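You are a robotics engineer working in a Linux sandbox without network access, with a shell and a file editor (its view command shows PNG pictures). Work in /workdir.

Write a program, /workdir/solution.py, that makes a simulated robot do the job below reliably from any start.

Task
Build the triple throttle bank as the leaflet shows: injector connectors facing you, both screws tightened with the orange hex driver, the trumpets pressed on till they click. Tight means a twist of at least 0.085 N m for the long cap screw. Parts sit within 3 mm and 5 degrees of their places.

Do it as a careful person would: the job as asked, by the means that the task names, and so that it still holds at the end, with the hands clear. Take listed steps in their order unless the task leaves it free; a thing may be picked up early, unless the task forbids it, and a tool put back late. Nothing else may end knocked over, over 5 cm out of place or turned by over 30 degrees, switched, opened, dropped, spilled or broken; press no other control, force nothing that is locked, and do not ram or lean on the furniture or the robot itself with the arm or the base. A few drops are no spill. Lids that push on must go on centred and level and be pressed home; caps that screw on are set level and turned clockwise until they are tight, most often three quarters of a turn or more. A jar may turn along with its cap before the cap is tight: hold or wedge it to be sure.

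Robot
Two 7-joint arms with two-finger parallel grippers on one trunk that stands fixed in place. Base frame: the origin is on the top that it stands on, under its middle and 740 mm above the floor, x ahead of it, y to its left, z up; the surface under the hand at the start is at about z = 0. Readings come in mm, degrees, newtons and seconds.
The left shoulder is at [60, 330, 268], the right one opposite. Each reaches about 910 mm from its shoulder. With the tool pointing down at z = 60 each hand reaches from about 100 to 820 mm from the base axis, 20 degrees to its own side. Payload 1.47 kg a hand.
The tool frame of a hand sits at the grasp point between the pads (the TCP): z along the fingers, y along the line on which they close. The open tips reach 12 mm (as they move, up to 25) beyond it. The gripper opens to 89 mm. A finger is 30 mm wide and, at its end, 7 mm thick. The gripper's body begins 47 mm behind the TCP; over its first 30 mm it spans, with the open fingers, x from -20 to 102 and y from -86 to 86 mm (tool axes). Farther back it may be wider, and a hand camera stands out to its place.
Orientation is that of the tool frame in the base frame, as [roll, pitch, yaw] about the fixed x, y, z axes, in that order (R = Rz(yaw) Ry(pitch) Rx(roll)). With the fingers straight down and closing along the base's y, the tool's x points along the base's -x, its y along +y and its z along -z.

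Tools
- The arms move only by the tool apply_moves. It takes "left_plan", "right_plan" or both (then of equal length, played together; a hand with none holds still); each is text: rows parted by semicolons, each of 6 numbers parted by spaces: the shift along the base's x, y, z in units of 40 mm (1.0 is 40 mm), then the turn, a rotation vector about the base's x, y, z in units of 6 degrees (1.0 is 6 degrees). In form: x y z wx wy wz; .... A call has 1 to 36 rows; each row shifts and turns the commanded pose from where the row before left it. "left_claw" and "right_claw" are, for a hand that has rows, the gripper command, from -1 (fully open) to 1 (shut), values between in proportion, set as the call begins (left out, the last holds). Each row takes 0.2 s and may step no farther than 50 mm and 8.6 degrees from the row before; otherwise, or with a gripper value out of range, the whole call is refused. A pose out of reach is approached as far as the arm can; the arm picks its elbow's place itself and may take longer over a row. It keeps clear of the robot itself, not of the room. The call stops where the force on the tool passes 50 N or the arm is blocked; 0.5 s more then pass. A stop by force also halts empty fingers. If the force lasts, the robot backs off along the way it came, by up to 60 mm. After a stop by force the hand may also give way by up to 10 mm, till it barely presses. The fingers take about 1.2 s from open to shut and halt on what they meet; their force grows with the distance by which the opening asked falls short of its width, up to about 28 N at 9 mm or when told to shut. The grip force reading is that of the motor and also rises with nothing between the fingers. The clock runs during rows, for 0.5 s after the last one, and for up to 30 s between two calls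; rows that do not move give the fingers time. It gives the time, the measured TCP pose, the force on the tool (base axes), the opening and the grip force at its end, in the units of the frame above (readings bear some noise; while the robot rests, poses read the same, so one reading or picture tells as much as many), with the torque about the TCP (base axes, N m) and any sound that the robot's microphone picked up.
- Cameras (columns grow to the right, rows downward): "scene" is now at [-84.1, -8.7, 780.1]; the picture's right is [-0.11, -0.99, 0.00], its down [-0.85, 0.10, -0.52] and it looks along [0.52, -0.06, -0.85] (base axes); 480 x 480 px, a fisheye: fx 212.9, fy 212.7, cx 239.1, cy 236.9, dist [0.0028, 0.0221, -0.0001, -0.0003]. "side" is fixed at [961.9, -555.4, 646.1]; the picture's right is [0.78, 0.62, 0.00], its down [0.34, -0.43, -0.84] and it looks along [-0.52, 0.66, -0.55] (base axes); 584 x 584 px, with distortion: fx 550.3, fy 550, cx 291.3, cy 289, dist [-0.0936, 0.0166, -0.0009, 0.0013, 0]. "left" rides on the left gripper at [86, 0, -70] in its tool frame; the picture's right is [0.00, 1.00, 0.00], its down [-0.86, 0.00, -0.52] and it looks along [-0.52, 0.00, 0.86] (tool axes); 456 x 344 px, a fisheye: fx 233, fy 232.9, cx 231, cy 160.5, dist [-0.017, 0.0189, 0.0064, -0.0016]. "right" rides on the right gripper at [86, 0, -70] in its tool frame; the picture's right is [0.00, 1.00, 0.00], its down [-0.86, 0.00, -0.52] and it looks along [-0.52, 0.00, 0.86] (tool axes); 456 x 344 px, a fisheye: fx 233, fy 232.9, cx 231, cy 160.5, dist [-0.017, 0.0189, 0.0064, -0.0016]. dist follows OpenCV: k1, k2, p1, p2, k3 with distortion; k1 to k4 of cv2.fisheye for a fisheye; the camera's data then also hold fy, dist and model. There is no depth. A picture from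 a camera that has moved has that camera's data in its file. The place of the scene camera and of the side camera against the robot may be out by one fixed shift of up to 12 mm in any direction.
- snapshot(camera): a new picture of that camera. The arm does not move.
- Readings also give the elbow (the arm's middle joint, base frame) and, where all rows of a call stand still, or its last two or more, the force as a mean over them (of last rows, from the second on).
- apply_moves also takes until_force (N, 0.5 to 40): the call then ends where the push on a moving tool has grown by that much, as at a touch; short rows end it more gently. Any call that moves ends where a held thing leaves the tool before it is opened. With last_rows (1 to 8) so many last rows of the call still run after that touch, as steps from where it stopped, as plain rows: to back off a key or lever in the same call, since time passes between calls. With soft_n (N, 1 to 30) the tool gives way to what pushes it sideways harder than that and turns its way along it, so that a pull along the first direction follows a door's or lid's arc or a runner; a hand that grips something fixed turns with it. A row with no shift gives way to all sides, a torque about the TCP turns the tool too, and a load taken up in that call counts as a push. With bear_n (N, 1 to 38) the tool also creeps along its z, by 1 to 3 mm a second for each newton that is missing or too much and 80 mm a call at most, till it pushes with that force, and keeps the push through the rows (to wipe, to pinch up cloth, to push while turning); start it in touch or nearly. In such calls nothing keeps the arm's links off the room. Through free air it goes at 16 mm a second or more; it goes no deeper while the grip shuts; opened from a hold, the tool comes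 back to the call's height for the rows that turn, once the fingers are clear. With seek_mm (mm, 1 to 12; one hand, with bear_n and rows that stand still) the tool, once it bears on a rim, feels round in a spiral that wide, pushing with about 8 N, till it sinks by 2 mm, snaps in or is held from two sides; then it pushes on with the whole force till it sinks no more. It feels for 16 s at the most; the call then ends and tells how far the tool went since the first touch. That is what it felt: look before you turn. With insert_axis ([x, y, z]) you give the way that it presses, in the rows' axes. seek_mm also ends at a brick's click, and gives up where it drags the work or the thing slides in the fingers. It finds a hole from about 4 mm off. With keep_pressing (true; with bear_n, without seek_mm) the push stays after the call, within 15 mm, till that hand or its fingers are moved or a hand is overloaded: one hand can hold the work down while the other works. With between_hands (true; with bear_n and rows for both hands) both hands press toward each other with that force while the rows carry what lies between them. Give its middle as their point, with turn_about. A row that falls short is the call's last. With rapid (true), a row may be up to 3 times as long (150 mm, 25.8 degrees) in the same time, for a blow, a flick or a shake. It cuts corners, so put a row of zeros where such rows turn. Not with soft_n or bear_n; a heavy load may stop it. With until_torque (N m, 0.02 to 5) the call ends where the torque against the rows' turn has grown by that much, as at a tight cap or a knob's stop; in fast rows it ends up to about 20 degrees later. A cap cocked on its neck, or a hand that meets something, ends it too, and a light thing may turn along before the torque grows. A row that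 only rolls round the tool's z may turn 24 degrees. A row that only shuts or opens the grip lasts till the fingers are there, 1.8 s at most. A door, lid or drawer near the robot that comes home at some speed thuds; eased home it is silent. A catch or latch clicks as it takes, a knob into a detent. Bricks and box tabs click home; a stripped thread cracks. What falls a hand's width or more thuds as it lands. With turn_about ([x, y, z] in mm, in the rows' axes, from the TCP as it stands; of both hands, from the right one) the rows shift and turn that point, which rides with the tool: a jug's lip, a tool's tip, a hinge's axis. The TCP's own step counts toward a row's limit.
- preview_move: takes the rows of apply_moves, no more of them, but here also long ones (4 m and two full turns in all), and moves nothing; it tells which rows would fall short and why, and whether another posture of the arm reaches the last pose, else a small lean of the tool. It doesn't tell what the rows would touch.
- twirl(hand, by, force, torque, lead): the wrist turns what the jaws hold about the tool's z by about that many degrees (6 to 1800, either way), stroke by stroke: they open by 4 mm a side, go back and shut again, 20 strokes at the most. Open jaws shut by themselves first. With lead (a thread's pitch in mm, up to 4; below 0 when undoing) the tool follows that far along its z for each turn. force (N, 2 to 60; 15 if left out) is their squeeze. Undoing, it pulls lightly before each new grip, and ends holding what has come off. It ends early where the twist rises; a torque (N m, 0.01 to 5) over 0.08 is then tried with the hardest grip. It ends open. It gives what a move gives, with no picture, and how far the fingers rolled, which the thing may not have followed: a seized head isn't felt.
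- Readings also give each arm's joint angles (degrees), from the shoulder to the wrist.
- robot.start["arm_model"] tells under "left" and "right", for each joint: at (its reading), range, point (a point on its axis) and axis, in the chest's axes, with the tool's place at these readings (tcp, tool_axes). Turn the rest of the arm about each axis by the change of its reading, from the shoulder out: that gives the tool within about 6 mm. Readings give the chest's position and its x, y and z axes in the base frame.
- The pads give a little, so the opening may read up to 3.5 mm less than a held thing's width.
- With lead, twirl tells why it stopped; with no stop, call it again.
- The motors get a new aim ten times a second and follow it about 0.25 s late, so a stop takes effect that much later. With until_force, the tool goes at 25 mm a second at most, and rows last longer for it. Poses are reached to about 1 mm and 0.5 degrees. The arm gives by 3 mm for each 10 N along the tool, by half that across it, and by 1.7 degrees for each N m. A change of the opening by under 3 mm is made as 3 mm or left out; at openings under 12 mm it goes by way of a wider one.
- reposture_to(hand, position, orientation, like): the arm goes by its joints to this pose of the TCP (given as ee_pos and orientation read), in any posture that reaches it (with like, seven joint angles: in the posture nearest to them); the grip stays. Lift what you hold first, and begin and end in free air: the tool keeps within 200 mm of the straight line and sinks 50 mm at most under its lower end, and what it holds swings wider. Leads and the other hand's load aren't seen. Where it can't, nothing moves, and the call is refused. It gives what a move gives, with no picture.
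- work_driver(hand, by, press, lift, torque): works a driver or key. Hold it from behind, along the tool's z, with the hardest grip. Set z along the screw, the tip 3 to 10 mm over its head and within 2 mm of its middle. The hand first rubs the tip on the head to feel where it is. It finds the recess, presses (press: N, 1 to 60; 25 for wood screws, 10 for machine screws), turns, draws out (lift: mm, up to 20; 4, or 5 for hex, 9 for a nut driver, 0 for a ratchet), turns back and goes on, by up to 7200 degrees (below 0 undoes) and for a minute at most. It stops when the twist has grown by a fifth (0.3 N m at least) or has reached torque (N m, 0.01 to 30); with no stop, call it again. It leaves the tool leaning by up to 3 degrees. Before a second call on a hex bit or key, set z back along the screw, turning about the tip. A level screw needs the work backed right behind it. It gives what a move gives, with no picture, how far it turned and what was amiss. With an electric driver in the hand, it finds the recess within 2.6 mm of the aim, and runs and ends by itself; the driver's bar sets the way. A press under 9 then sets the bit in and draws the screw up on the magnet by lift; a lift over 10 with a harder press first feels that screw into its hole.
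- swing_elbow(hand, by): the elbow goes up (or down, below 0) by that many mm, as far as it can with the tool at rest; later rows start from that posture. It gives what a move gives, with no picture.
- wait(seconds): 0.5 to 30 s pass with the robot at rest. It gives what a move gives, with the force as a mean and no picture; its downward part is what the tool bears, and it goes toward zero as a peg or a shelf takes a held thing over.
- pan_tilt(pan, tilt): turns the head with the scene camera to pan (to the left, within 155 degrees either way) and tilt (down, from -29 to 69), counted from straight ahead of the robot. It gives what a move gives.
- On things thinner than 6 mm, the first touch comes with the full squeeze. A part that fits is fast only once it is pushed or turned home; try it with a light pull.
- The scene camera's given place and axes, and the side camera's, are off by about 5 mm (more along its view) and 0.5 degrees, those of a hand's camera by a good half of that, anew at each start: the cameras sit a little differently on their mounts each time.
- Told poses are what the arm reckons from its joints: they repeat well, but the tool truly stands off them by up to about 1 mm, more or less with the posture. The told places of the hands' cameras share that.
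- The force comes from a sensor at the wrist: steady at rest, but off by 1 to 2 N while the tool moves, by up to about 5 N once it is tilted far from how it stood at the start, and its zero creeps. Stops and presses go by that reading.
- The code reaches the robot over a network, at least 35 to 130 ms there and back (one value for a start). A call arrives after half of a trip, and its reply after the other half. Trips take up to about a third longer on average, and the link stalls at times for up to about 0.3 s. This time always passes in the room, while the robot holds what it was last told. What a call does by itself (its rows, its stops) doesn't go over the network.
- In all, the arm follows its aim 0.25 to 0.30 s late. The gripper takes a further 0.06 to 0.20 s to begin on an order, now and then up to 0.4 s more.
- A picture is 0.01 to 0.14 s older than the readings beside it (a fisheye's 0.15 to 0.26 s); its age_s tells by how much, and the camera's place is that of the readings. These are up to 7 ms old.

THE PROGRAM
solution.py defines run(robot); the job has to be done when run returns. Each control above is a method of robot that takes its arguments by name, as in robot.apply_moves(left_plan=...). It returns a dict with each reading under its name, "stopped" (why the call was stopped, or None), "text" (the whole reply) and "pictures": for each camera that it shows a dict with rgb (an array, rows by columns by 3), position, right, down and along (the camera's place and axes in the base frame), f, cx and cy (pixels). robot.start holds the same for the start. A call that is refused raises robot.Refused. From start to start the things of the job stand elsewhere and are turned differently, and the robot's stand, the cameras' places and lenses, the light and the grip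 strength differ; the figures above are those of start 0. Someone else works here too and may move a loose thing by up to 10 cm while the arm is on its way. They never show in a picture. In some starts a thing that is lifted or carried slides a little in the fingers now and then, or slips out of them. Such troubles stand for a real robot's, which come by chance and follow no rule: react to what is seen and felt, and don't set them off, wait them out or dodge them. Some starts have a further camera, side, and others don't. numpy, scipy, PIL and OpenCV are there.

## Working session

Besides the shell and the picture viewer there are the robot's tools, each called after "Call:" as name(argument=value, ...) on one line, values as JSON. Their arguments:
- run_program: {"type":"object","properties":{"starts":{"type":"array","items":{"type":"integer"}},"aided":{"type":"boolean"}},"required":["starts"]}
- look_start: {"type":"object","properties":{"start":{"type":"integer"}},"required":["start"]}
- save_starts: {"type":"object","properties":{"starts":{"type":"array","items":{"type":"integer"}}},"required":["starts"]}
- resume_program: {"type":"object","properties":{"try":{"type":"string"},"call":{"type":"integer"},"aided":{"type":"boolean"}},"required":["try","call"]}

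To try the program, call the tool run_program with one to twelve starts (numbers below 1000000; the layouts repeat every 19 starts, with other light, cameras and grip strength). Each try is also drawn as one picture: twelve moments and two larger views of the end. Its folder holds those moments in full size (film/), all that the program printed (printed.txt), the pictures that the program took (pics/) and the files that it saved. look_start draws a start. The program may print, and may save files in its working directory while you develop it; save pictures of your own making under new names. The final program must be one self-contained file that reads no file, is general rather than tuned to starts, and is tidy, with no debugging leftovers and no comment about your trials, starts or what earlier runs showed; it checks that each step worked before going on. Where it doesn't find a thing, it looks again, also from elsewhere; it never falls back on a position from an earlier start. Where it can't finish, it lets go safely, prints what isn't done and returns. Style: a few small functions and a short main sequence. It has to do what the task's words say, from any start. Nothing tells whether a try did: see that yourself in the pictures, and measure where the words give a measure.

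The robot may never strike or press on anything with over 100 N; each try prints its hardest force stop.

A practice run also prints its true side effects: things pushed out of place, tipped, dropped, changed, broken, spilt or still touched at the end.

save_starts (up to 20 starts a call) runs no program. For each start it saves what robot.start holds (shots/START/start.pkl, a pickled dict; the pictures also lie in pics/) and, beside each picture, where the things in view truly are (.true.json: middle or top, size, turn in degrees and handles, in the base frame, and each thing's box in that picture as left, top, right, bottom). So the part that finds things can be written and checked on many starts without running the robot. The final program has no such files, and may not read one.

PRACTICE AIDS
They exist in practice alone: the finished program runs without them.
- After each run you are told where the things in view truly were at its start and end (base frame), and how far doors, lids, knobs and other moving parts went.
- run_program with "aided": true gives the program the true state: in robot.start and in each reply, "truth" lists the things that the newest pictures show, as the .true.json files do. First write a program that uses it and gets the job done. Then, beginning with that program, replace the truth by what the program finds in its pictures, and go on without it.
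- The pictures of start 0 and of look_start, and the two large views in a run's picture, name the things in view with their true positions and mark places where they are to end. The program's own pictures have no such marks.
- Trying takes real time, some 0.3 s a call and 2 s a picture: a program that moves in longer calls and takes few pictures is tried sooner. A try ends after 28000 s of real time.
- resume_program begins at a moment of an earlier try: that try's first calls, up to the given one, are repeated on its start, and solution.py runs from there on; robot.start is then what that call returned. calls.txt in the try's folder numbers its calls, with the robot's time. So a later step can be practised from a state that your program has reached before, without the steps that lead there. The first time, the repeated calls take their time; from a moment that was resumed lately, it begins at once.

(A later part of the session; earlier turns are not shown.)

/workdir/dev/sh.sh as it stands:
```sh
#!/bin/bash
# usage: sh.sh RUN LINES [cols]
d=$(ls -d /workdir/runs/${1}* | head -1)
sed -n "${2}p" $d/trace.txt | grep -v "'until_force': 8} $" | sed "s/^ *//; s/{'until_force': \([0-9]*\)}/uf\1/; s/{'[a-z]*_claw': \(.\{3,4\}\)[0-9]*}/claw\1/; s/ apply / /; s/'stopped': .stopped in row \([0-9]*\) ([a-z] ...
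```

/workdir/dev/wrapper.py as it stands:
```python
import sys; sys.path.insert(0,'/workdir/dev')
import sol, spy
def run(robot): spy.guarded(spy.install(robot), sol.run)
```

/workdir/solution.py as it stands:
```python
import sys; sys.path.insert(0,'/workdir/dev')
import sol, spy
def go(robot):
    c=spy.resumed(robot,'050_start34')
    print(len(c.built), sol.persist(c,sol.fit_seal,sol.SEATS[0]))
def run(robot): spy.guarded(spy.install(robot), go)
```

Call:
resume_program(try="050_start34", call=101, aided=true)

```text
start 34: the program ran to its end; ended at 216 s after 73 calls; force stops 0; side effects: none; picture: runs/051_start34/film.png
truly, at the start (base frame, mm): seat seal middle [535.0, -329.0, 6.0], turned 53.0 degrees; rail injector middle [581.0, -427.0, 34.0], turned 16.0 degrees; seat seal middle [341.0, -192.0, 6.0], turned -26.0 degrees; rail injector middle [317.0, -125.0, 34.0], turned -26.0 degrees; seat seal middle [620.0, -309.0, 6.0], turned 159.0 degrees; rail injector middle [537.0, -242.0, 34.0], turned -55.0 degrees; rail spacer middle [232.0, -316.0, 15.0], turned 41.0 degrees; rail spacer middle [466.0, -230.0, 15.0], turned 151.0 degrees; fuel rail middle [556.0, -85.0, 16.0], turned -71.0 degrees; long cap screw middle [490.0, 203.0, 30.0], turned 90.0 degrees; long cap screw middle [490.0, 247.0, 30.0], turned 90.0 degrees; intake trumpet middle [332.0, -36.0, 23.0], turned -132.0 degrees; intake trumpet middle [388.0, 260.0, 23.0], turned 120.0 degrees; intake trumpet middle [504.0, 444.0, 23.0], turned 170.0 degrees; large hex driver middle [570.0, 325.0, 80.0], turned 90.0 degrees; triple bank leaflet middle [163.0, 9.0, 133.0], turned 92.0 degrees
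truly, at the end (base frame, mm): seat seal middle [450.0, -105.0, 51.0], turned 51.0 degrees; rail injector middle [581.0, -427.0, 34.0], turned 16.0 degrees; seat seal middle [341.0, -192.0, 6.0], turned -26.0 degrees; rail injector middle [317.0, -125.0, 34.0], turned -26.0 degrees; seat seal middle [490.0, -484.0, 12.0], turned 90.0 degrees; rail injector middle [537.0, -242.0, 34.0], turned -55.0 degrees; rail spacer middle [232.0, -316.0, 15.0], turned 41.0 degrees; rail spacer middle [466.0, -230.0, 15.0], turned 151.0 degrees; fuel rail middle [556.0, -85.0, 16.0], turned -71.0 degrees; long cap screw middle [490.0, 203.0, 30.0], turned 90.0 degrees; long cap screw middle [490.0, 247.0, 30.0], turned 90.0 degrees; intake trumpet middle [332.0, -36.0, 23.0], turned -132.0 degrees; intake trumpet middle [388.0, 260.0, 23.0], turned 120.0 degrees; intake trumpet middle [504.0, 444.0, 23.0], turned 170.0 degrees; large hex driver middle [570.0, 325.0, 80.0], turned 90.0 degrees; triple bank leaflet middle [163.0, 9.0, 133.0], turned 92.0 degrees
Trouble: the seal has rolled over.
1 True
```

```bash
cd /workdir; sleep 60; cat /tmp/dry.txt | cut -c1-200; cp dev/wrapper.py solution.py; pgrep -f dry.py
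```

```text
Traceback (most recent call last):
  File "/workdir/dev/dry.py", line 74, in <module>
    go(c,R,s)
    ~~^^^^^^^
  File "/workdir/dev/dry.py", line 65, in go
    for st in steps: R.tag=st.__name__; st(c,at)
                                        ~~^^^^^^
  File "/workdir/dev/sol.py", line 1330, in fit_injector
    fit_loosely(cell, INJECTOR, pose(*at, 35), 22)
    ~~~~~~~~~~~^^^^^^^^^^^^^^^^^^^^^^^^^^^^^^^^^^^
  File "/workdir/dev/sol.py", line 1290, in fit_loosely
    arm = fetch(cell, kind)
  File "/workdir/dev/sol.py", line 1231, in fetch
    if pick_up(cell, kind):
       ~~~~~~~^^^^^^^^^^^^
  File "/workdir/dev/sol.py", line 1222, in pick_up
    if part := close_in(arm, part, hold):
               ~~~~~~~~^^^^^^^^^^^^^^^^^
  File "/workdir/dev/sol.py", line 1079, in close_in
    backward = part.kind is INJECTOR and not connector_shows(view, seen.pose)
                                             ~~~~~~~~~~~~~~~^^^^^^^^^^^^^^^^^
  File "/workdir/dev/sol.py", line 1068, in connector_shows
    drawn = view.draw([connector], T) & ~view.draw([barrel, *INJECTOR.front], T) & view.clear
            ^^^^^^^^^
AttributeError: 'V' object has no attribute 'draw'
```

```bash
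cd /workdir/dev; cat dry.py | head -80
```

```text
"""Kinematic dry run: no pictures, perfect knowledge; reports planning troubles and least gaps."""
import sys; sys.path.insert(0,'/workdir/dev')
from reach import *
class Fake:
    class Refused(Exception): pass
    def __init__(s,c): s.c=c; s.r=dict(c.reply,stopped=None); c.robot=s; s.min=dict(link=(99,0),j6=(99,0)); s.tag=''; s.n=0
    def set(s,a,q):
        T=a.joints(q)[0]; s.r=dict(s.r); s.r[a.name+'_joint angles']=q; s.r[a.name+'_ee_pos']=place(T)
        s.r[a.name+'_orientation']=Rotation.from_matrix(T[:3,:3]).as_euler('xyz',degrees=True)
        for k,v in (('link',a.link_room(q)),('j6',abs(q[5]))): s.min[k]=min(s.min[k],(round(v),s.tag))
    def reposture_to(s,hand,like,**k): s.n+=1; s.set(s.c.arms[hand=='left'],np.array(like)); return s.r
    def wait(s,**k): return s.r
    def apply_moves(s,**k):
        a=s.c.arms['left_plan' in k]; s.r=dict(s.r)
        if a.name+'_claw' in k:
            w=44.5*(1-k[a.name+'_claw']); s.r[a.name+'_width']=w if w>0 else s.width; return s.r
        d=np.array([[float(x) for x in r.split()] for r in k[a.name+'_plan'].split(';')]).sum(0)
        G=pose(*(place(a.tool)+40*d[:3]),*6*d[3:]); G[:3,:3]=G[:3,:3]@a.tool[:3,:3]; q=a.read('joint angles')
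        for _ in range(40):
            T,p,ax=a.joints(q); e=np.r_[(place(G)-place(T))/5,turn_between(T,G)]
            if abs(e).max()<0.01: break
            J=np.c_[np.radians(np.cross(ax,place(T)-p))/5,ax].T; st=np.linalg.pinv(J)@e; q=q+st*min(1,4/abs(st).max()); q[3]=min(q[3],175)
        if abs(e).max()>0.3: print('   SHORT',s.tag,e)
        s.set(a,q); return s.r
class V:
    def __init__(s,a): s.tool=a.tool
    def coverage(s,p): return 1
sol.Arm.look=lambda a: V(a)
sol.fit_part=lambda views,part,*a,**k: part
sol.body_seen=lambda arm,view: arm.body
sol.check_hold=lambda arm: V(arm)
sol.seen_at=lambda arm,kind,home: pose(z=-1)
sol.feel_in=lambda arm,tool,*a: (arm.move(tool))
sol.Arm.push=lambda a,f: setattr(a.cell,'sounds','snap')
sol.Arm.lower=lambda a,*k: a.rise(-14)
sol.drive=lambda a: True; sol.twist=lambda a: 1
sol.face_connector=lambda cell,at: (reach_for(cell,(at[0]+29,at[1],73),26).rise(60))
sol.STEPS[:]=[(w,p,[getattr(sol,f.__name__,f) for f in fs]) for w,p,fs in sol.STEPS[1:]]
_forget=sol.Cell.forget; _take=sol.take
def forget(c,p): c.last=p; _forget(c,p)
sol.Cell.forget=forget
sol.Cell.note=lambda c,v,w=None: (c.parts.append(c.last._replace(score=1)),c.update_obstacles())
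def take(arm,part,hold):
    R=arm.cell.robot; R.width=part.kind.grip.width; R.tag=f'{part.kind.name}{place(part.pose)[:2].astype(int)}h{heading(part.pose):.0f}l{slant(part.pose@hold):.0f}'; R.takes.append(R.tag); _take(arm,part,hold)
sol.take=take
sol.Cell.searches=lambda c,k: iter([None])
def fresh(s):
    c=cell_of(s); R=Fake(c); R.takes=[]; c.reply=R.r
    for a in c.arms: R.set(a,a.posture(down(420,470*a.side,320)))
    c.reply=R.r; return c,R
def jitter(c,rng,by):
    for i,p in enumerate(c.parts):
        if p.kind.sunk: continue
        for _ in range(50):
            T=pose(*rng.uniform(-by,by,2))@p.pose@pose(rz=rng.uniform(-180,180)*(1 if p.kind is not RAIL else 0.1))
            c.update_obstacles(without=p); P=apply(T,p.kind.corners)
            low=c.obstacles[c.obstacles[:,2]<60]
            if min(norm(low[:,:2]-q[:2],axis=1).min() for q in P[::7])>14 and not c.taken(P,10).any() and norm(abs(place(T))[:2]-(60,330))>140 and abs(T[1,3])<580 and T[0,3]<650:
                c.parts[i]=p._replace(pose=T); break
    c.update_obstacles()
def go(c,R,label):
    try:
        for w,places,steps in sol.STEPS:
            for at in places:
                for st in steps: R.tag=st.__name__; st(c,at)
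        sol.withdraw(c,None); res='ok'
    except Trouble as e: res=f'!!! {R.tag}: {e}'
    print(label,res,R.min,'takes',len(R.takes),flush=True)
if __name__=='__main__':
    by=float(sys.argv[1])
    for s in map(int,sys.argv[2:]) if sys.argv[2:] else range(19):
        c,R=fresh(s%19)
        if by: jitter(c,np.random.default_rng(s),by)
        go(c,R,s)
```

```bash
cd /workdir/dev; sed -i 's/^sol.check_hold=/sol.connector_shows=lambda *a: True\nsol.check_hold=/' dry.py; timeout 500 python3 dry.py 3 0 1 2 3 4 5 6 7 | cut -c1-150; cat ../solution.py
```

```text
0 ok {'link': (2, 'injector[ 306 -246]h-60l0'), 'j6': (28, 'spacer[ 387 -101]h149l0')} takes 15
1 ok {'link': (8, 'injector[ 202 -348]h67l30'), 'j6': (10, 'trumpet[243 314]h-163l20')} takes 18
2 ok {'link': (4, 'fit_seal'), 'j6': (20, 'trumpet[286 289]h112l10')} takes 17
3 ok {'link': (9, 'trumpet[313 332]h83l0'), 'j6': (22, 'seal[ 345 -168]h-174l0')} takes 15
4 ok {'link': (14, 'seal[ 576 -481]h46l0'), 'j6': (28, 'trumpet[374 251]h72l0')} takes 15
5 ok {'link': (5, 'injector[ 286 -400]h155l10'), 'j6': (22, 'seal[ 350 -203]h-47l0')} takes 17
6 ok {'link': (5, 'injector[ 233 -387]h-153l20'), 'j6': (11, 'injector[ 233 -387]h-153l20')} takes 17
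7 ok {'link': (4, 'rail[ 580 -450]h0l0'), 'j6': (17, 'trumpet[275 263]h123l10')} takes 19
import sys; sys.path.insert(0,'/workdir/dev')
import sol, spy
def run(robot): spy.guarded(spy.install(robot), sol.run)
```

Call:
run_program(starts=[38,39,40,41,42,43], aided=true)

```text
start 38: the program ran to its end; ended at 1602 s after 912 calls; force stops 0; side effects: none; picture: runs/052_start38/film.png
truly, at the start (base frame, mm): seat seal middle [520.0, -141.0, 6.0], turned 170.0 degrees; rail injector middle [486.0, -298.0, 34.0], turned 125.0 degrees; seat seal middle [526.0, -53.0, 6.0], turned -125.0 degrees; rail injector middle [448.0, -90.0, 34.0], turned 101.0 degrees; seat seal middle [607.0, -121.0, 6.0], turned 161.0 degrees; rail injector middle [300.0, -252.0, 34.0], turned -69.0 degrees; rail spacer middle [560.0, 48.0, 15.0], turned -28.0 degrees; rail spacer middle [385.0, -102.0, 15.0], turned -65.0 degrees; fuel rail middle [617.0, 83.0, 16.0], turned 91.0 degrees; long cap screw middle [490.0, 303.0, 30.0], turned 90.0 degrees; long cap screw middle [490.0, 347.0, 30.0], turned 90.0 degrees; intake trumpet middle [409.0, 280.0, 23.0], turned 95.0 degrees; intake trumpet middle [471.0, 534.0, 23.0], turned 142.0 degrees; intake trumpet middle [527.0, 221.0, 23.0], turned -44.0 degrees; triple bank leaflet middle [227.0, 3.0, 133.0], turned 83.0 degrees; large hex driver middle [570.0, 425.0, 80.0], turned 90.0 degrees
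truly, at the end (base frame, mm): seat seal middle [450.0, 155.0, 51.0], turned -174.0 degrees; rail injector middle [457.0, -5.0, 69.0], turned 89.0 degrees; seat seal middle [450.0, 75.0, 51.0], turned -129.0 degrees; rail injector middle [457.0, 75.0, 69.0], turned 90.0 degrees; seat seal middle [450.0, -5.0, 51.0], turned 145.0 degrees; rail injector middle [457.0, 155.0, 69.0], turned 90.0 degrees; rail spacer middle [475.0, 35.0, 75.0], turned 1.0 degrees; rail spacer middle [475.0, 115.0, 75.0], turned -154.0 degrees; fuel rail middle [462.0, 87.0, 106.0], turned 90.0 degrees; long cap screw middle [475.0, 35.0, 76.0], turned 65.0 degrees; long cap screw middle [475.0, 115.0, 76.0], turned 66.0 degrees; intake trumpet middle [400.0, 75.0, 98.0], turned 49.0 degrees; intake trumpet middle [400.0, -5.0, 98.0], turned 127.0 degrees; intake trumpet middle [400.0, 155.0, 98.0], turned -30.0 degrees; large hex driver middle [570.0, 425.0, 80.0], turned 90.0 degrees
Trouble: the seal has shifted in the fingers.
Trouble: the driver has slid askew in the fingers.

start 39: the program ran to its end; ended at 649 s after 455 calls; force stops 0; side effects: none; picture: runs/052_start39/film.png
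truly, at the start (base frame, mm): seat seal middle [559.0, -392.0, 6.0], turned -163.0 degrees; rail injector middle [199.0, -340.0, 34.0], turned -175.0 degrees; seat seal middle [447.0, -214.0, 6.0], turned -64.0 degrees; rail injector middle [353.0, -325.0, 34.0], turned 162.0 degrees; seat seal middle [554.0, -96.0, 6.0], turned -162.0 degrees; rail injector middle [529.0, -513.0, 34.0], turned 79.0 degrees; rail spacer middle [588.0, -13.0, 15.0], turned 142.0 degrees; rail spacer middle [437.0, -439.0, 15.0], turned 24.0 degrees; fuel rail middle [497.0, 147.0, 16.0], turned 176.0 degrees; long cap screw middle [490.0, 203.0, 30.0], turned 90.0 degrees; long cap screw middle [490.0, 247.0, 30.0], turned 90.0 degrees; intake trumpet middle [333.0, -104.0, 23.0], turned 3.0 degrees; intake trumpet middle [405.0, 250.0, 23.0], turned -159.0 degrees; intake trumpet middle [241.0, 312.0, 23.0], turned 142.0 degrees; triple bank leaflet middle [162.0, -16.0, 133.0], turned 89.0 degrees; large hex driver middle [570.0, 325.0, 80.0], turned 90.0 degrees
truly, at the end (base frame, mm): seat seal middle [450.0, 55.0, 51.0], turned -148.0 degrees; rail injector middle [196.0, -402.0, 9.0], turned -179.0 degrees; seat seal middle [450.0, -25.0, 51.0], turned -124.0 degrees; rail injector middle [458.0, -24.0, 69.0], turned 89.0 degrees; seat seal middle [450.0, -105.0, 51.0], turned -162.0 degrees; rail injector middle [457.0, -105.0, 69.0], turned 90.0 degrees; rail spacer middle [588.0, -13.0, 15.0], turned 142.0 degrees; rail spacer middle [437.0, -439.0, 15.0], turned 24.0 degrees; fuel rail middle [412.0, 462.0, 16.0], turned 90.0 degrees; long cap screw middle [490.0, 203.0, 30.0], turned 90.0 degrees; long cap screw middle [490.0, 247.0, 30.0], turned 90.0 degrees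; intake trumpet middle [333.0, -104.0, 23.0], turned 3.0 degrees; intake trumpet middle [405.0, 250.0, 23.0], turned -159.0 degrees; intake trumpet middle [241.0, 312.0, 23.0], turned 142.0 degrees; large hex driver middle [570.0, 325.0, 80.0], turned 90.0 degrees
Trouble: the injector slipped out of the fingers.
Trouble: the fallen injector at [ 197. -394.] cannot be reached.
Trouble: the fallen injector at [ 198. -394.] cannot be reached.
Trouble: the fallen injector at [ 197. -394.] cannot be reached.
Trouble: the fallen injector at [ 197. -394.] cannot be reached.
Trouble: the fallen injector at [ 197. -394.] cannot be reached.
Trouble: the fallen injector at [ 197. -394.] cannot be reached.
Trouble: the fallen injector at [ 197. -394.] cannot be reached.
Trouble: the fallen injector at [ 197. -394.] cannot be reached.
Trouble: the fallen injector at [ 197. -394.] cannot be reached.
Not done: the injectors, the spacers, the rail, putting the screws in, tightening the screws, putting the driver back, setting the connectors straight, the trumpets

start 40: the program ran to its end; ended at 2124 s after 1216 calls; force stops 0; side effects: none; picture: runs/052_start40/film.png
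truly, at the start (base frame, mm): seat seal middle [481.0, -207.0, 6.0], turned 26.0 degrees; rail injector middle [482.0, -442.0, 34.0], turned 102.0 degrees; seat seal middle [616.0, -122.0, 6.0], turned -103.0 degrees; rail injector middle [610.0, -223.0, 34.0], turned 153.0 degrees; seat seal middle [221.0, -348.0, 6.0], turned -172.0 degrees; rail injector middle [299.0, -462.0, 34.0], turned -89.0 degrees; rail spacer middle [581.0, -294.0, 15.0], turned 137.0 degrees; rail spacer middle [526.0, -110.0, 15.0], turned 101.0 degrees; fuel rail middle [604.0, 64.0, 16.0], turned 94.0 degrees; long cap screw middle [490.0, 203.0, 30.0], turned 90.0 degrees; long cap screw middle [490.0, 247.0, 30.0], turned 90.0 degrees; intake trumpet middle [426.0, 152.0, 23.0], turned -34.0 degrees; intake trumpet middle [285.0, 290.0, 23.0], turned 53.0 degrees; intake trumpet middle [390.0, 268.0, 23.0], turned 78.0 degrees; triple bank leaflet middle [228.0, -74.0, 133.0], turned 97.0 degrees; large hex driver middle [570.0, 325.0, 80.0], turned 90.0 degrees
truly, at the end (base frame, mm): seat seal middle [450.0, -25.0, 51.0], turned -46.0 degrees; rail injector middle [457.0, -25.0, 69.0], turned 90.0 degrees; seat seal middle [450.0, -105.0, 51.0], turned -135.0 degrees; rail injector middle [457.0, -105.0, 69.0], turned 90.0 degrees; seat seal middle [450.0, 55.0, 51.0], turned -155.0 degrees; rail injector middle [457.0, 54.0, 69.0], turned 90.0 degrees; rail spacer middle [475.0, -65.0, 75.0], turned 138.0 degrees; rail spacer middle [475.0, 15.0, 75.0], turned 102.0 degrees; fuel rail middle [462.0, -13.0, 106.0], turned 90.0 degrees; long cap screw middle [475.0, 15.0, 76.0], turned 26.0 degrees; long cap screw middle [475.0, -65.0, 76.0], turned 77.0 degrees; intake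 trumpet middle [400.0, -25.0, 98.0], turned 72.0 degrees; intake trumpet middle [400.0, 55.0, 98.0], turned 126.0 degrees; intake trumpet middle [400.0, -105.0, 98.0], turned 77.0 degrees; large hex driver middle [572.0, 325.0, 80.0], turned 148.0 degrees
Trouble: the injector is not in its place.
Trouble: the driver slipped out of the fingers.
Trouble: the trumpet is not in its place.

start 41: the program ran to its end; ended at 2072 s after 1144 calls; force stops 0; side effects: none; picture: runs/052_start41/film.png
truly, at the start (base frame, mm): seat seal middle [451.0, -241.0, 6.0], turned 105.0 degrees; rail injector middle [497.0, -150.0, 34.0], turned -72.0 degrees; seat seal middle [587.0, -240.0, 6.0], turned 65.0 degrees; rail injector middle [539.0, -432.0, 34.0], turned -89.0 degrees; seat seal middle [345.0, -168.0, 6.0], turned -84.0 degrees; rail injector middle [538.0, -200.0, 34.0], turned 153.0 degrees; rail spacer middle [505.0, 16.0, 15.0], turned -158.0 degrees; rail spacer middle [457.0, -200.0, 15.0], turned 83.0 degrees; fuel rail middle [593.0, 4.0, 16.0], turned 101.0 degrees; long cap screw middle [490.0, 203.0, 30.0], turned 90.0 degrees; long cap screw middle [490.0, 247.0, 30.0], turned 90.0 degrees; intake trumpet middle [480.0, 342.0, 23.0], turned -141.0 degrees; intake trumpet middle [315.0, 335.0, 23.0], turned -102.0 degrees; intake trumpet middle [569.0, 183.0, 23.0], turned -147.0 degrees; triple bank leaflet middle [195.0, 41.0, 133.0], turned 97.0 degrees; large hex driver middle [570.0, 325.0, 80.0], turned 90.0 degrees
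truly, at the end (base frame, mm): seat seal middle [450.0, -105.0, 51.0], turned 58.0 degrees; rail injector middle [457.0, -105.0, 69.0], turned 91.0 degrees; seat seal middle [450.0, -25.0, 51.0], turned 46.0 degrees; rail injector middle [457.0, 55.0, 69.0], turned 90.0 degrees; seat seal middle [450.0, 55.0, 51.0], turned -90.0 degrees; rail injector middle [457.0, -25.0, 69.0], turned 90.0 degrees; rail spacer middle [475.0, 15.0, 75.0], turned 151.0 degrees; rail spacer middle [475.0, -65.0, 75.0], turned 174.0 degrees; fuel rail middle [462.0, -13.0, 106.0], turned 90.0 degrees; long cap screw middle [475.0, 15.0, 76.0], turned 81.0 degrees; long cap screw middle [475.0, -65.0, 76.0], turned 68.0 degrees; intake trumpet middle [400.0, -105.0, 98.0], turned -172.0 degrees; intake trumpet middle [400.0, 55.0, 98.0], turned -103.0 degrees; intake trumpet middle [400.0, -25.0, 98.0], turned -140.0 degrees; large hex driver middle [570.0, 325.0, 80.0], turned 87.0 degrees
Trouble: the spacer is not in its place.
Trouble: the rail slipped out of the fingers.
Trouble: the screw is not tight.
Trouble: the driver has slid askew in the fingers.
Trouble: the trumpet slipped out of the fingers.

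start 42: the program ran to its end; ended at 1337 s after 764 calls; force stops 0; side effects: none; picture: runs/052_start42/film.png
truly, at the start (base frame, mm): seat seal middle [599.0, -99.0, 6.0], turned 42.0 degrees; rail injector middle [447.0, -211.0, 34.0], turned 135.0 degrees; seat seal middle [575.0, -480.0, 6.0], turned 2.0 degrees; rail injector middle [333.0, -167.0, 34.0], turned 47.0 degrees; seat seal middle [566.0, -172.0, 6.0], turned -50.0 degrees; rail injector middle [476.0, -459.0, 34.0], turned 70.0 degrees; rail spacer middle [542.0, -32.0, 15.0], turned -157.0 degrees; rail spacer middle [526.0, -317.0, 15.0], turned -35.0 degrees; fuel rail middle [574.0, 114.0, 16.0], turned 88.0 degrees; long cap screw middle [490.0, 203.0, 30.0], turned 90.0 degrees; long cap screw middle [490.0, 247.0, 30.0], turned 90.0 degrees; intake trumpet middle [372.0, 252.0, 23.0], turned -99.0 degrees; intake trumpet middle [563.0, 434.0, 23.0], turned -134.0 degrees; intake trumpet middle [424.0, 331.0, 23.0], turned -167.0 degrees; large hex driver middle [570.0, 325.0, 80.0], turned 90.0 degrees; triple bank leaflet middle [185.0, -23.0, 133.0], turned 88.0 degrees
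truly, at the end (base frame, mm): seat seal middle [450.0, -26.0, 51.0], turned 27.0 degrees; rail injector middle [458.0, -105.0, 69.0], turned 90.0 degrees; seat seal middle [450.0, -105.0, 51.0], turned 15.0 degrees; rail injector middle [457.0, 54.0, 69.0], turned 89.0 degrees; seat seal middle [450.0, 54.0, 51.0], turned -64.0 degrees; rail injector middle [457.0, -26.0, 69.0], turned 90.0 degrees; rail spacer middle [475.0, -65.0, 75.0], turned 158.0 degrees; rail spacer middle [475.0, 15.0, 75.0], turned -35.0 degrees; fuel rail middle [462.0, -13.0, 106.0], turned 90.0 degrees; long cap screw middle [475.0, -65.0, 76.0], turned 84.0 degrees; long cap screw middle [475.0, 15.0, 76.0], turned 70.0 degrees; intake trumpet middle [400.0, -25.0, 98.0], turned -85.0 degrees; intake trumpet middle [400.0, 55.0, 98.0], turned -135.0 degrees; intake trumpet middle [400.0, -105.0, 98.0], turned -167.0 degrees; large hex driver middle [569.0, 326.0, 80.0], turned 90.0 degrees

start 43: the program ran to its end; ended at 1860 s after 1122 calls; force stops 0; side effects: none; picture: runs/052_start43/film.png
truly, at the start (base frame, mm): seat seal middle [506.0, -397.0, 6.0], turned -49.0 degrees; rail injector middle [281.0, -400.0, 34.0], turned -73.0 degrees; seat seal middle [351.0, -201.0, 6.0], turned -155.0 degrees; rail injector middle [624.0, -197.0, 34.0], turned 44.0 degrees; seat seal middle [464.0, -216.0, 6.0], turned 120.0 degrees; rail injector middle [641.0, -274.0, 34.0], turned 45.0 degrees; rail spacer middle [350.0, -127.0, 15.0], turned -24.0 degrees; rail spacer middle [566.0, -124.0, 15.0], turned -37.0 degrees; fuel rail middle [577.0, 118.0, 16.0], turned 89.0 degrees; long cap screw middle [490.0, 203.0, 30.0], turned 90.0 degrees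; long cap screw middle [490.0, 247.0, 30.0], turned 90.0 degrees; intake trumpet middle [374.0, 207.0, 23.0], turned 112.0 degrees; intake trumpet middle [507.0, 426.0, 23.0], turned -104.0 degrees; intake trumpet middle [289.0, 310.0, 23.0], turned -126.0 degrees; triple bank leaflet middle [189.0, -32.0, 133.0], turned 94.0 degrees; large hex driver middle [570.0, 325.0, 80.0], turned 90.0 degrees
truly, at the end (base frame, mm): seat seal middle [450.0, -105.0, 51.0], turned -61.0 degrees; rail injector middle [457.0, -25.0, 69.0], turned 91.0 degrees; seat seal middle [450.0, 55.0, 51.0], turned 135.0 degrees; rail injector middle [457.0, 55.0, 69.0], turned 89.0 degrees; seat seal middle [450.0, -25.0, 51.0], turned 105.0 degrees; rail injector middle [457.0, -105.0, 69.0], turned 89.0 degrees; rail spacer middle [475.0, -65.0, 75.0], turned -16.0 degrees; rail spacer middle [475.0, 15.0, 75.0], turned -52.0 degrees; fuel rail middle [462.0, -13.0, 106.0], turned 90.0 degrees; long cap screw middle [475.0, -65.0, 76.0], turned 49.0 degrees; long cap screw middle [475.0, 15.0, 76.0], turned 48.0 degrees; intake trumpet middle [400.0, -105.0, 98.0], turned 126.0 degrees; intake trumpet middle [400.0, -25.0, 98.0], turned -104.0 degrees; intake trumpet middle [400.0, 55.0, 98.0], turned -140.0 degrees; large hex driver middle [568.0, 325.0, 80.0], turned 91.0 degrees
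Trouble: the driver has slid askew in the fingers.
Trouble: the driver has slid askew in the fingers.
Trouble: the driver does not go in.
```

```bash
cd /workdir/dev; cat ../solution.py; grep -n "PRINT\|> fetch" ../runs/052_start39/trace.txt | cut -c1-120 | head -24; n=$(grep -n "injector slipped" ../runs/052_start39/trace.txt | head -1 | cut -d: -f1); ./sh.sh 052_start39 "$((n-50)),$((n+60))" 170 | grep -v "fit_part () \(seal\|spacer\|rail\|trump\)"
```

```text
import sys; sys.path.insert(0,'/workdir/dev')
import sol, spy
def run(robot): spy.guarded(spy.install(robot), sol.run)
118:> fetch  seal
198:> fetch  seal
275:> fetch  seal
360:  > fetch  rail
414:> fetch  injector
496:> fetch  injector
557:> fetch  injector
596:PRINT Trouble: the injector slipped out of the fingers.
598:> fetch  injector
719:PRINT Trouble: the fallen injector at [ 197. -394.] cannot be reached.
721:> fetch  injector
735:PRINT Trouble: the fallen injector at [ 198. -394.] cannot be reached.
737:> fetch  injector
751:PRINT Trouble: the fallen injector at [ 197. -394.] cannot be reached.
753:> fetch  injector
767:PRINT Trouble: the fallen injector at [ 197. -394.] cannot be reached.
769:> fetch  injector
783:PRINT Trouble: the fallen injector at [ 197. -394.] cannot be reached.
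785:> fetch  injector
799:PRINT Trouble: the fallen injector at [ 197. -394.] cannot be reached.
801:> fetch  injector
815:PRINT Trouble: the fallen injector at [ 197. -394.] cannot be reached.
817:> fetch  injector
831:PRINT Trouble: the fallen injector at [ 197. -394.] cannot be reached.
> feel_in right [450.3 -24.3 114.5 h-62.4] 22 5
#339 443s r [450.5 -24.0 115.2 h-62.5 t0.3] F [-0.2  0.1  0.3] w 12.0 uf6 {TOUCH r19}
> let_go right 40
#340 444s r [450.5 -24.0 115.1 h-62.5 t0.3] F [-0.2  0.   0.1] w 20.8 claw0.52 
#341 446s r [450.4 -24.2 155.2 h-62.5 t0.3] F [ 0.1  0.2 -0.2] w 20.8  
> seen_at right injector [0.0 0.0 35.0 h0.0]
#343 look TRUE seal [450.0, -25.0, 51.0] y-124.0 t2 TRUE injector [458.0, -24.0, 69.0] y89.0 t2
= fit_body () [450.7 -25.0 0.0 h-0.0] -> ([450.8 -25.3 0.0 h0.0] 0.91)
= fit_part () injector[450.8 -25.3 35.0 h0.0] s1.00 -> injector[451.9 -24.8 36.4 h-1.8] s0.85
< seen_at [1.1 0.5 1.4 h-1.8]
> fetch  injector
> sight right injector[197.7 -346.0 -0.0 h89.8] s0.40 0
#344 450s repos r [236.1 -350.3 203.3 h-6.7 t23.9] F [-0.5  0.3  0.5] w 20.8  
#346 look
= fit_part () injector[199.2 -346.7 -0.0 h91.0] s1.00 -> injector[198.9 -346.7 -0.0 h89.9] s0.95
= fit_part () fallen injector[183.8 -347.9 -0.0 h-90.9] s1.00 -> fallen injector[182.4 -348.2 -0.0 h-91.7] s0.54
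= fit_part () fallen injector[177.4 -337.6 -0.0 h174.4] s1.00 -> fallen injector[177.5 -337.6 -0.0 h174.0] s0.67
= fit_part () fallen injector[190.0 -338.1 -0.0 h118.5] s1.00 -> fallen injector[190.7 -337.8 -0.0 h119.0] s0.46
< sight injector[198.9 -346.7 -0.0 h89.9] s0.61
> plan_grasp right injector[198.9 -346.7 -0.0 h89.9] s0.61
< plan_grasp ([-0.0 -11.6 77.1 h-90.0 t30.0] False)
> close_in right injector[198.9 -346.7 -0.0 h89.9] s0.61 [-0.0 -11.6 77.1 h-90.0 t30.0]
#347 457s r [236.2 -350.3 203.3 h-6.8 t23.9] F [-0.3  0.1  0.4] w 23.5 claw0.46 
#348 458s repos r [211.6 -346.1 120.4 h-0.1 t29.9] F [-0.9  0.2  1.4] w 23.5  
#350 look TRUE injector [199.0, -340.0, 34.0] y-175.0 t0
= fit_part () injector[198.9 -346.7 -0.0 h89.9] s0.61 -> injector[200.6 -347.1 -0.0 h96.0] s0.82
#354 look TRUE injector [199.0, -340.0, 34.0] y-175.0 t0
= fit_part () injector[200.6 -347.1 -0.0 h96.0] s0.82 -> injector[201.1 -347.1 -0.0 h97.2] s0.81
< close_in injector[201.1 -347.1 -0.0 h97.2] s0.81
> take right injector[201.1 -347.1 -0.0 h97.2] s0.81 [-0.0 -11.6 77.1 h-90.0 t30.0]
#362 472s r [212.7 -345.8 77.8 h7.3 t30.0] F [-0.9  0.5  1.1] w 12.0 claw1.0 
#364 look TRUE injector [199.0, -341.0, 34.0] y-175.0 t1
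= fit_part () injector[201.1 -347.1 -0.0 h97.2] s0.81 -> injector[201.1 -347.3 -0.0 h96.7] s0.93
#365 474s r [212.0 -345.9 87.3 h7.3 t30.1] F [-0.7  0.7  0.8] w 12.0  
> check_hold right
#368 HELD injector err(tool) [ 95.7 -21.8  65.3] tilt 90 dyaw -6 w 0.0
! check_hold the injector slipped out of the fingers
REFUSED apply_moves {'right_plan': '0.00000 0.00000 0.35000 0.00000 0.00000 0.00000;0.00000 0.00000 0.35000 0.00000 0.00000 0.00000;0.00000 0.00000 0.35000 0.00000 0.0000
! take the injector slipped out of the fingers
! fetch the injector slipped out of the fingers
PRINT Trouble: the injector slipped out of the fingers.
> recover 
> fetch  injector
#369 479s repos r [360.6 -299.5 210.6 h-0.1 t0.4] F [-0.3 -0.2 -0.1] w 0.0  
#371 look
#372 482s repos r [360.5 -449.1 210.3 h-0.1] F [ 0.3  0.2 -0.3] w 0.0  
#374 look
= fit_part () injector[263.9 -316.7 0.0 h-85.5] s1.00 -> injector[263.6 -316.2 0.0 h-85.1] s0.31
= fit_part () fallen injector[247.4 -315.1 -0.0 h-92.0] s1.00 -> fallen injector[247.5 -315.2 -0.0 h-92.1] s0.73
= fit_part () fallen injector[251.2 -301.9 -0.0 h71.2] s1.00 -> fallen injector[251.4 -302.1 -0.0 h70.6] s0.67
= fit_part () fallen injector[253.6 -307.9 -0.0 h46.9] s1.00 -> fallen injector[253.9 -307.5 -0.0 h46.2] s0.74
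> sight right fallen injector[253.9 -307.5 -0.0 h46.2] s0.34 0
#375 487s repos r [264.0 -306.2 177.5 h6.5 t11.9] F [-0.5  0.2  0.6] w 0.0  
#377 look TRUE injector [247.0, -313.0, 9.0] y-179.0 t90
= fit_part () injector[258.8 -304.6 0.0 h-97.8] s1.00 -> injector[258.8 -304.8 0.0 h-97.3] s0.33
= fit_part () fallen injector[248.4 -314.5 0.0 h-84.4] s1.00 -> fallen injector[247.8 -314.5 0.0 h-90.6] s0.50
= fit_part () fallen injector[248.8 -304.2 0.0 h88.6] s1.00 -> fallen injector[248.8 -304.2 0.0 h89.2] s0.75
= fit_part () fallen injector[247.6 -305.1 -0.0 h76.1] s1.00 -> fallen injector[247.7 -305.0 -0.0 h75.7] s0.51
< sight fallen injector[248.8 -304.2 0.0 h89.2] s0.48
> plan_grasp right fallen injector[248.8 -304.2 0.0 h89.2] s0.48
< plan_grasp (None False)
> draw_out right fallen injector[248.8 -304.2 0.0 h89.2] s0.48
#378 491s r [264.0 -306.2 177.5 h6.5 t11.9] F [-0.5  0.   0.5] w 0.0 claw1.0 
#379 493s repos r [241.0 -307.7 131.6 h-0.3 t25.2] F [-0.8  0.2  0.8] w 0.0  
#381 502s r [242.2 -307.8 46.3 h-0.3 t25.1] F [-0.5  0.3  1. ] w 0.0 uf3 {TOUCH r23}
#382 503s r [242.3 -307.8 46.1 h-0.3 t25.0] F [-1.4  0.3  7.2] w 0.0  
#383 506s r [242.8 -345.2 45.9 h0.0 t24.9] F [-0.8  2.   7.3] w 0.0 uf12 
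#384 509s r [241.4 -345.5 129.3 h-0.1 t24.8] F [-0.4  0.3  0.9] w 0.0  
> sight right fallen injector[248.8 -323.0 0.0 h89.2] s0.48 1
#385 510s repos r [257.7 -318.1 160.2 h32.2 t12.0] F [-0.1  0.2  0.3] w 0.0  
#387 look
= fit_part () injector[256.8 -336.5 -0.0 h33.3] s1.00 -> injector[257.4 -336.5 0.0 h33.8] s0.30
= fit_part () fallen injector[240.9 -351.1 -0.0 h-162.6] s1.00 -> fallen injector[240.9 -351.1 -0.0 h-162.7] s0.41
= fit_part () fallen injector[247.2 -341.7 0.0 h91.9] s1.00 -> fallen injector[246.9 -342.7 0.0 h90.5] s0.70
= fit_part () fallen injector[247.5 -348.4 0.0 h-70.6] s1.00 -> fallen injector[247.2 -349.3 0.0 h-72.6] s0.55
< sight fallen injector[246.9 -342.7 0.0 h90.5] s0.47
> plan_grasp right fallen injector[246.9 -342.7 0.0 h90.5] s0.47
< plan_grasp (None False)
> draw_out right fallen injector[246.9 -342.7 0.0 h90.5] s0.47
#388 515s r [257.2 -318.2 160.0 h32.1 t12.0] F [-0.2  0.2  0.3] w 0.0 claw1.0 
#389 517s repos r [239.9 -346.5 130.8 h0.1 t25.2] F [-0.3  0.2  1. ] w 0.0  
#395 528s r [239.2 -346.6 47.4 h0.3 t25.1] F [-0.2  0.2  1.2] w 0.0 uf3 {TOUCH r22}
#396 530s r [239.6 -346.6 47.2 h0.3 t25.0] F [-0.9  0.5  7.4] w 0.0  
#397 533s r [214.4 -372.2 47.0 h0.3 t24.8] F [0.9 1.4 6.7] w 0.0 uf12 
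#398 536s r [212.4 -372.1 129.9 h0.3 t25.0] F [-0.7  0.   0.7] w 0.0  
> sight right fallen injector[233.7 -356.0 0.0 h90.5] s0.47 2
```

View /workdir/runs/052_start39/film.png

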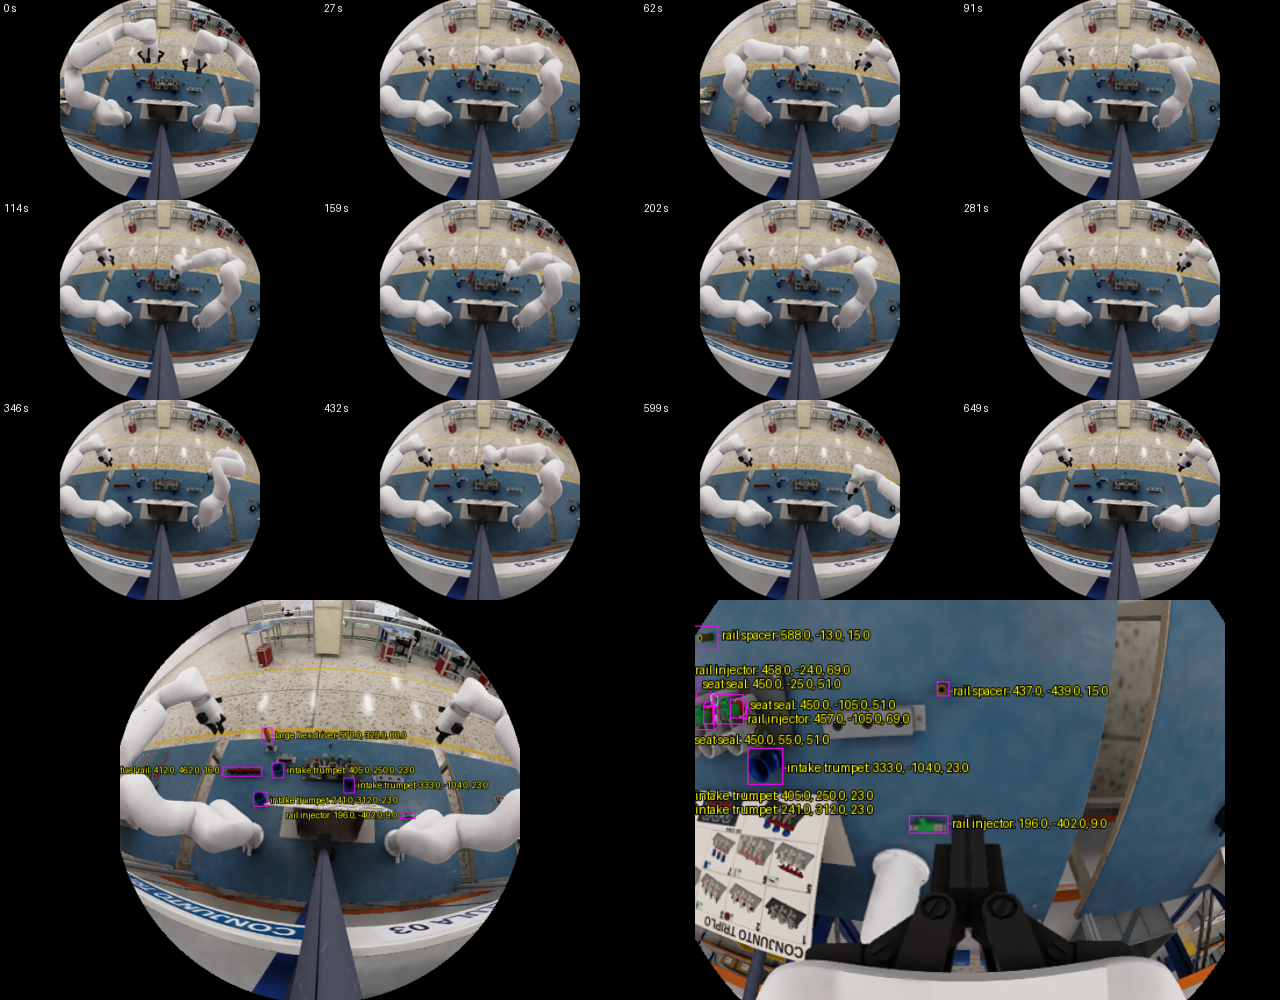

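```bash
cd /workdir/dev; for spec in "052_start40 injector.is.not 22" "052_start40 trumpet.is.not 18" "052_start41 spacer.is.not 20" "052_start41 screw.is.not 75"; do set -- $spec; n=$(grep -n "PRINT.*$2" ../runs/$1/trace.txt | head -1 | cut -d: -f1); echo "=== $spec"; ./sh.sh $1 "$((n-$3)),$n" 190 | grep -v "fit_body\|repos"; done
```

```text
=== 052_start40 injector.is.not 22
> take right injector[307.0 -461.7 0.0 h-178.6] s0.88 [-0.0 7.0 79.9 h90.0]
#251 337s r [306.8 -468.8 80.0 h-88.3] F [0.6 0.3 0.3] w 12.0 claw1.0 
#253 look TRUE injector [299.0, -462.0, 34.0] y-89.0 t1
= fit_part () injector[307.0 -461.7 0.0 h-178.6] s0.88 -> injector[306.8 -462.6 0.0 h-179.8] s0.74
#254 339s r [306.1 -468.5 90.1 h-88.3] F [ 0.5  0.4 -0.4] w 12.0  
#255 341s r [306.5 -468.9 160.2 h-88.3] F [ 0.8  0.5 -0.2] w 12.0  
< fetch right
> offer right [0.0 -80.0 35.0 h0.0] 22
> check_hold right
#260 HELD injector err(tool) [-137.5   52.9  123.8] tilt 90 dyaw -45 w 0.0
! check_hold the injector slipped out of the fingers
! offer the injector slipped out of the fingers
> seen_at right injector [0.0 -80.0 35.0 h0.0]
#262 look TRUE seal [450.0, -105.0, 51.0] y-135.0 t1
= fit_part () injector[450.3 -105.1 35.0 h0.0] s1.00 -> injector[450.5 -105.5 35.1 h-0.8] s0.25
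! seen_at the injector is not in its place
PRINT Trouble: the injector is not in its place.

=== 052_start40 trumpet.is.not 18
#1080 1937s l [400.3 420.9 50.0 h14.9] F [1.1 0.3 2.3] w 53.1 claw1.0 
#1082 look TRUE trumpet [400.0, 421.0, 23.0] y53.0 t0
= fit_part () trumpet[400.0 420.5 -0.0 h-0.0] s0.98 -> trumpet[399.6 420.7 -0.0 h-0.0] s0.94
#1083 1939s l [400.0 420.6 60.5 h14.9] F [0.7 0.3 1.4] w 53.1  
#1084 1941s l [399.6 421.1 130.0 h14.9] F [0.7 0.3 1.7] w 53.1  
< fetch left
> offer left [-50.0 80.0 76.0 h0.0] 7.50
> check_hold left
#1088 look
! check_hold the trumpet slipped out of the fingers
! offer the trumpet slipped out of the fingers
> seen_at left trumpet [-50.0 80.0 76.0 h0.0]
#1090 look
= fit_part () trumpet[399.1 55.7 76.0 h-0.0] s1.00 -> trumpet[399.3 55.6 73.7 h-0.0] s0.29
! seen_at the trumpet is not in its place
PRINT Trouble: the trumpet is not in its place.

=== 052_start41 spacer.is.not 20
< close_in spacer[505.7 16.3 -0.0 h-0.0] s1.00
> take left spacer[505.7 16.3 -0.0 h-0.0] s1.00 [-0.0 0.0 39.0 h0.0]
#371 462s l [505.8 16.4 38.5 h0.1] F [ 0.3 -0.5  0. ] w 14.8 claw1.0 
#373 look TRUE spacer [505.0, 16.0, 15.0] y-158.0 t0
= fit_part () spacer[505.7 16.3 -0.0 h-0.0] s1.00 -> spacer[504.6 16.0 0.0 h-0.0] s0.89
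#374 465s l [505.5 16.7 48.6 h0.1] F [ 0.5 -0.6 -0.5] w 14.8  
#375 466s l [505.6 16.4 118.9 h0.1] F [ 0.2 -0.5 -0.2] w 12.0  
< fetch left
> offer left [25.0 40.0 60.0 h0.0] 6
> check_hold left
#378 HELD spacer err(tool) [-30.5  81.5  20.7] tilt 0 dyaw  w 0.0
! check_hold the spacer slipped out of the fingers
! offer the spacer slipped out of the fingers
> seen_at left spacer [25.0 40.0 60.0 h0.0]
#380 look
= fit_part () spacer[475.1 15.0 60.0 h-0.2] s1.00 -> spacer[475.1 15.0 60.0 h-0.2] s0.00
! seen_at the spacer is not in its place
PRINT Trouble: the spacer is not in its place.

=== 052_start41 screw.is.not 75
= fit_part () driver[570.2 325.0 4.0 h30.6] s1.00 -> driver[570.3 325.0 4.0 h30.8] s0.99
< close_in driver[570.3 325.0 4.0 h30.8] s0.99
> take left driver[570.3 325.0 4.0 h30.8] s0.99 [-0.0 0.0 113.8 h-0.0]
#671 823s l [569.8 324.8 117.2 h30.8] F [ 0.1 -0.3 -0.1] w 26.7 claw1.0 
#673 look TRUE driver [570.0, 325.0, 80.0] y90.0 t0
= fit_part () driver[570.3 325.0 4.0 h30.8] s0.99 -> driver[569.9 324.6 4.0 h30.2] s1.00
#674 826s l [570.5 324.8 128.0 h30.8] F [ 0.2 -0.3 -1.3] w 26.7  
#675 828s l [569.7 325.3 197.8 h30.8] F [ 0.1 -0.4 -1.3] w 26.7  
< fetch left
> offer left [25.0 -40.0 107.5 h0.0] 52
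> check_hold left
#679 HELD driver err(tool) [ 0.2 -0.  -0.2] tilt 0 dyaw -30 w 26.7
SLIDE orange [-0.  0.  0.] tilt -0.0 s1.00
SLIDE black [-0.3 -0.2 -0. ] tilt -0.2 s0.71
SLIDE orange [-0.   0.   0.1] tilt -0.0 s1.00
SLIDE black [-0. -0. -0.] tilt -0.0 s0.71
< check_hold 
< offer [475.3 -64.7 220.8 h0.6]
#682 907s work_ l [474.1 -63.0 226.9 h145.3] F [ 0.4 -0.5 -0.9] w 26.7 {'by': 3600, 'press': 10, 'lift': 5, 'torque': 0.14} {'turned': 391.0}
#683 908s l [474.1 -63.0 226.9 h145.3 t0.4] F [ 0.5 -0.6 -1. ] w 26.7  
#684 962s work_ l [473.5 -63.8 221.8 h163.5 t0.6] F [ 0.6 -0.5 -1. ] w 26.7 {'by': 3600, 'press': 10, 'lift': 5, 'torque': 0.14} {'turned': 1078.0}
#685 963s l [473.6 -63.8 221.7 h163.5] F [ 0.6 -0.7 -1. ] w 26.7  
#686 1014s work_ l [473.9 -64.9 217.2 h166.1 t0.8] F [ 1.  -0.6  0.6] w 26.7 {'by': 3600, 'press': 10, 'lift': 5, 'torque': 0.14} {'stopped': 'the twist has grown', 'turned': 300.0}
#687 1015s l [474.0 -64.8 231.7 h166.2 t0.8] F [ 0.6 -0.3 -1. ] w 26.7  
#688 1017s l [473.2 -64.4 266.7 h166.2 t0.7] F [ 0.7 -0.5 -0.9] w 26.7  
> offer left [25.0 -40.0 107.5 h0.0] 52
> check_hold left
#696 HELD driver err(tool) [-0.6  0.2  5.2] tilt 2 dyaw -30 w 26.7
SLIDE orange [-0.  -0.   6.3] tilt -0.0 s1.00
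SLIDE black [-4.7 -0.  -0.1] tilt -2.6 s0.77
SLIDE orange [ 0.   0.  -0.3] tilt 0.0 s0.87
SLIDE black [ 0.1 -0.   0. ] tilt 0.1 s0.83
< check_hold 
< offer [474.6 -64.7 226.7 h0.6 t2.8]
#699 1094s work_ l [474.9 -65.0 219.7 h-85.6 t1.1] F [ 1.  -0.7 -0.9] w 26.7 {'by': 3600, 'press': 10, 'lift': 5, 'torque': 0.14} {'stopped': 'the bit has found no recess', 'turned': 0.0}
#700 1096s l [474.5 -64.8 234.9 h-85.6 t1.1] F [ 0.9 -0.6 -1. ] w 26.7  
#701 1097s l [474.7 -65.0 270.1 h-85.6 t1.1] F [ 0.9 -0.6 -1.1] w 26.7  
> offer left [25.0 -40.0 107.5 h0.0] 52
> check_hold left
#706 HELD driver err(tool) [ 1.   0.7 -1.6] tilt 0 dyaw -30 w 26.7
SLIDE orange [0.  0.  0.3] tilt 0.0 s0.93
SLIDE black [ 0.4 -0.   0. ] tilt 0.2 s0.80
SLIDE orange [0.  0.  0.1] tilt 0.0 s0.93
SLIDE black [-0.  0. -0.] tilt -0.0 s0.80
< check_hold 
< offer [474.7 -64.5 227.1 h0.6 t2.6]
#709 1171s work_ l [477.4 -66.5 220.6 h-61.4 t1.2] F [ 1.1 -1.  -0.6] w 26.7 {'by': 3600, 'press': 10, 'lift': 5, 'torque': 0.14} {'stopped': 'the bit has found no recess', 'turned': 0.0}
#710 1172s l [476.7 -66.2 235.8 h-61.4 t1.2] F [ 1.2 -1.  -0.8] w 26.7  
#711 1174s l [477.1 -66.2 270.5 h-61.4 t1.1] F [ 1.2 -1.  -0.8] w 26.7  
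PRINT Trouble: the screw is not tight.
```

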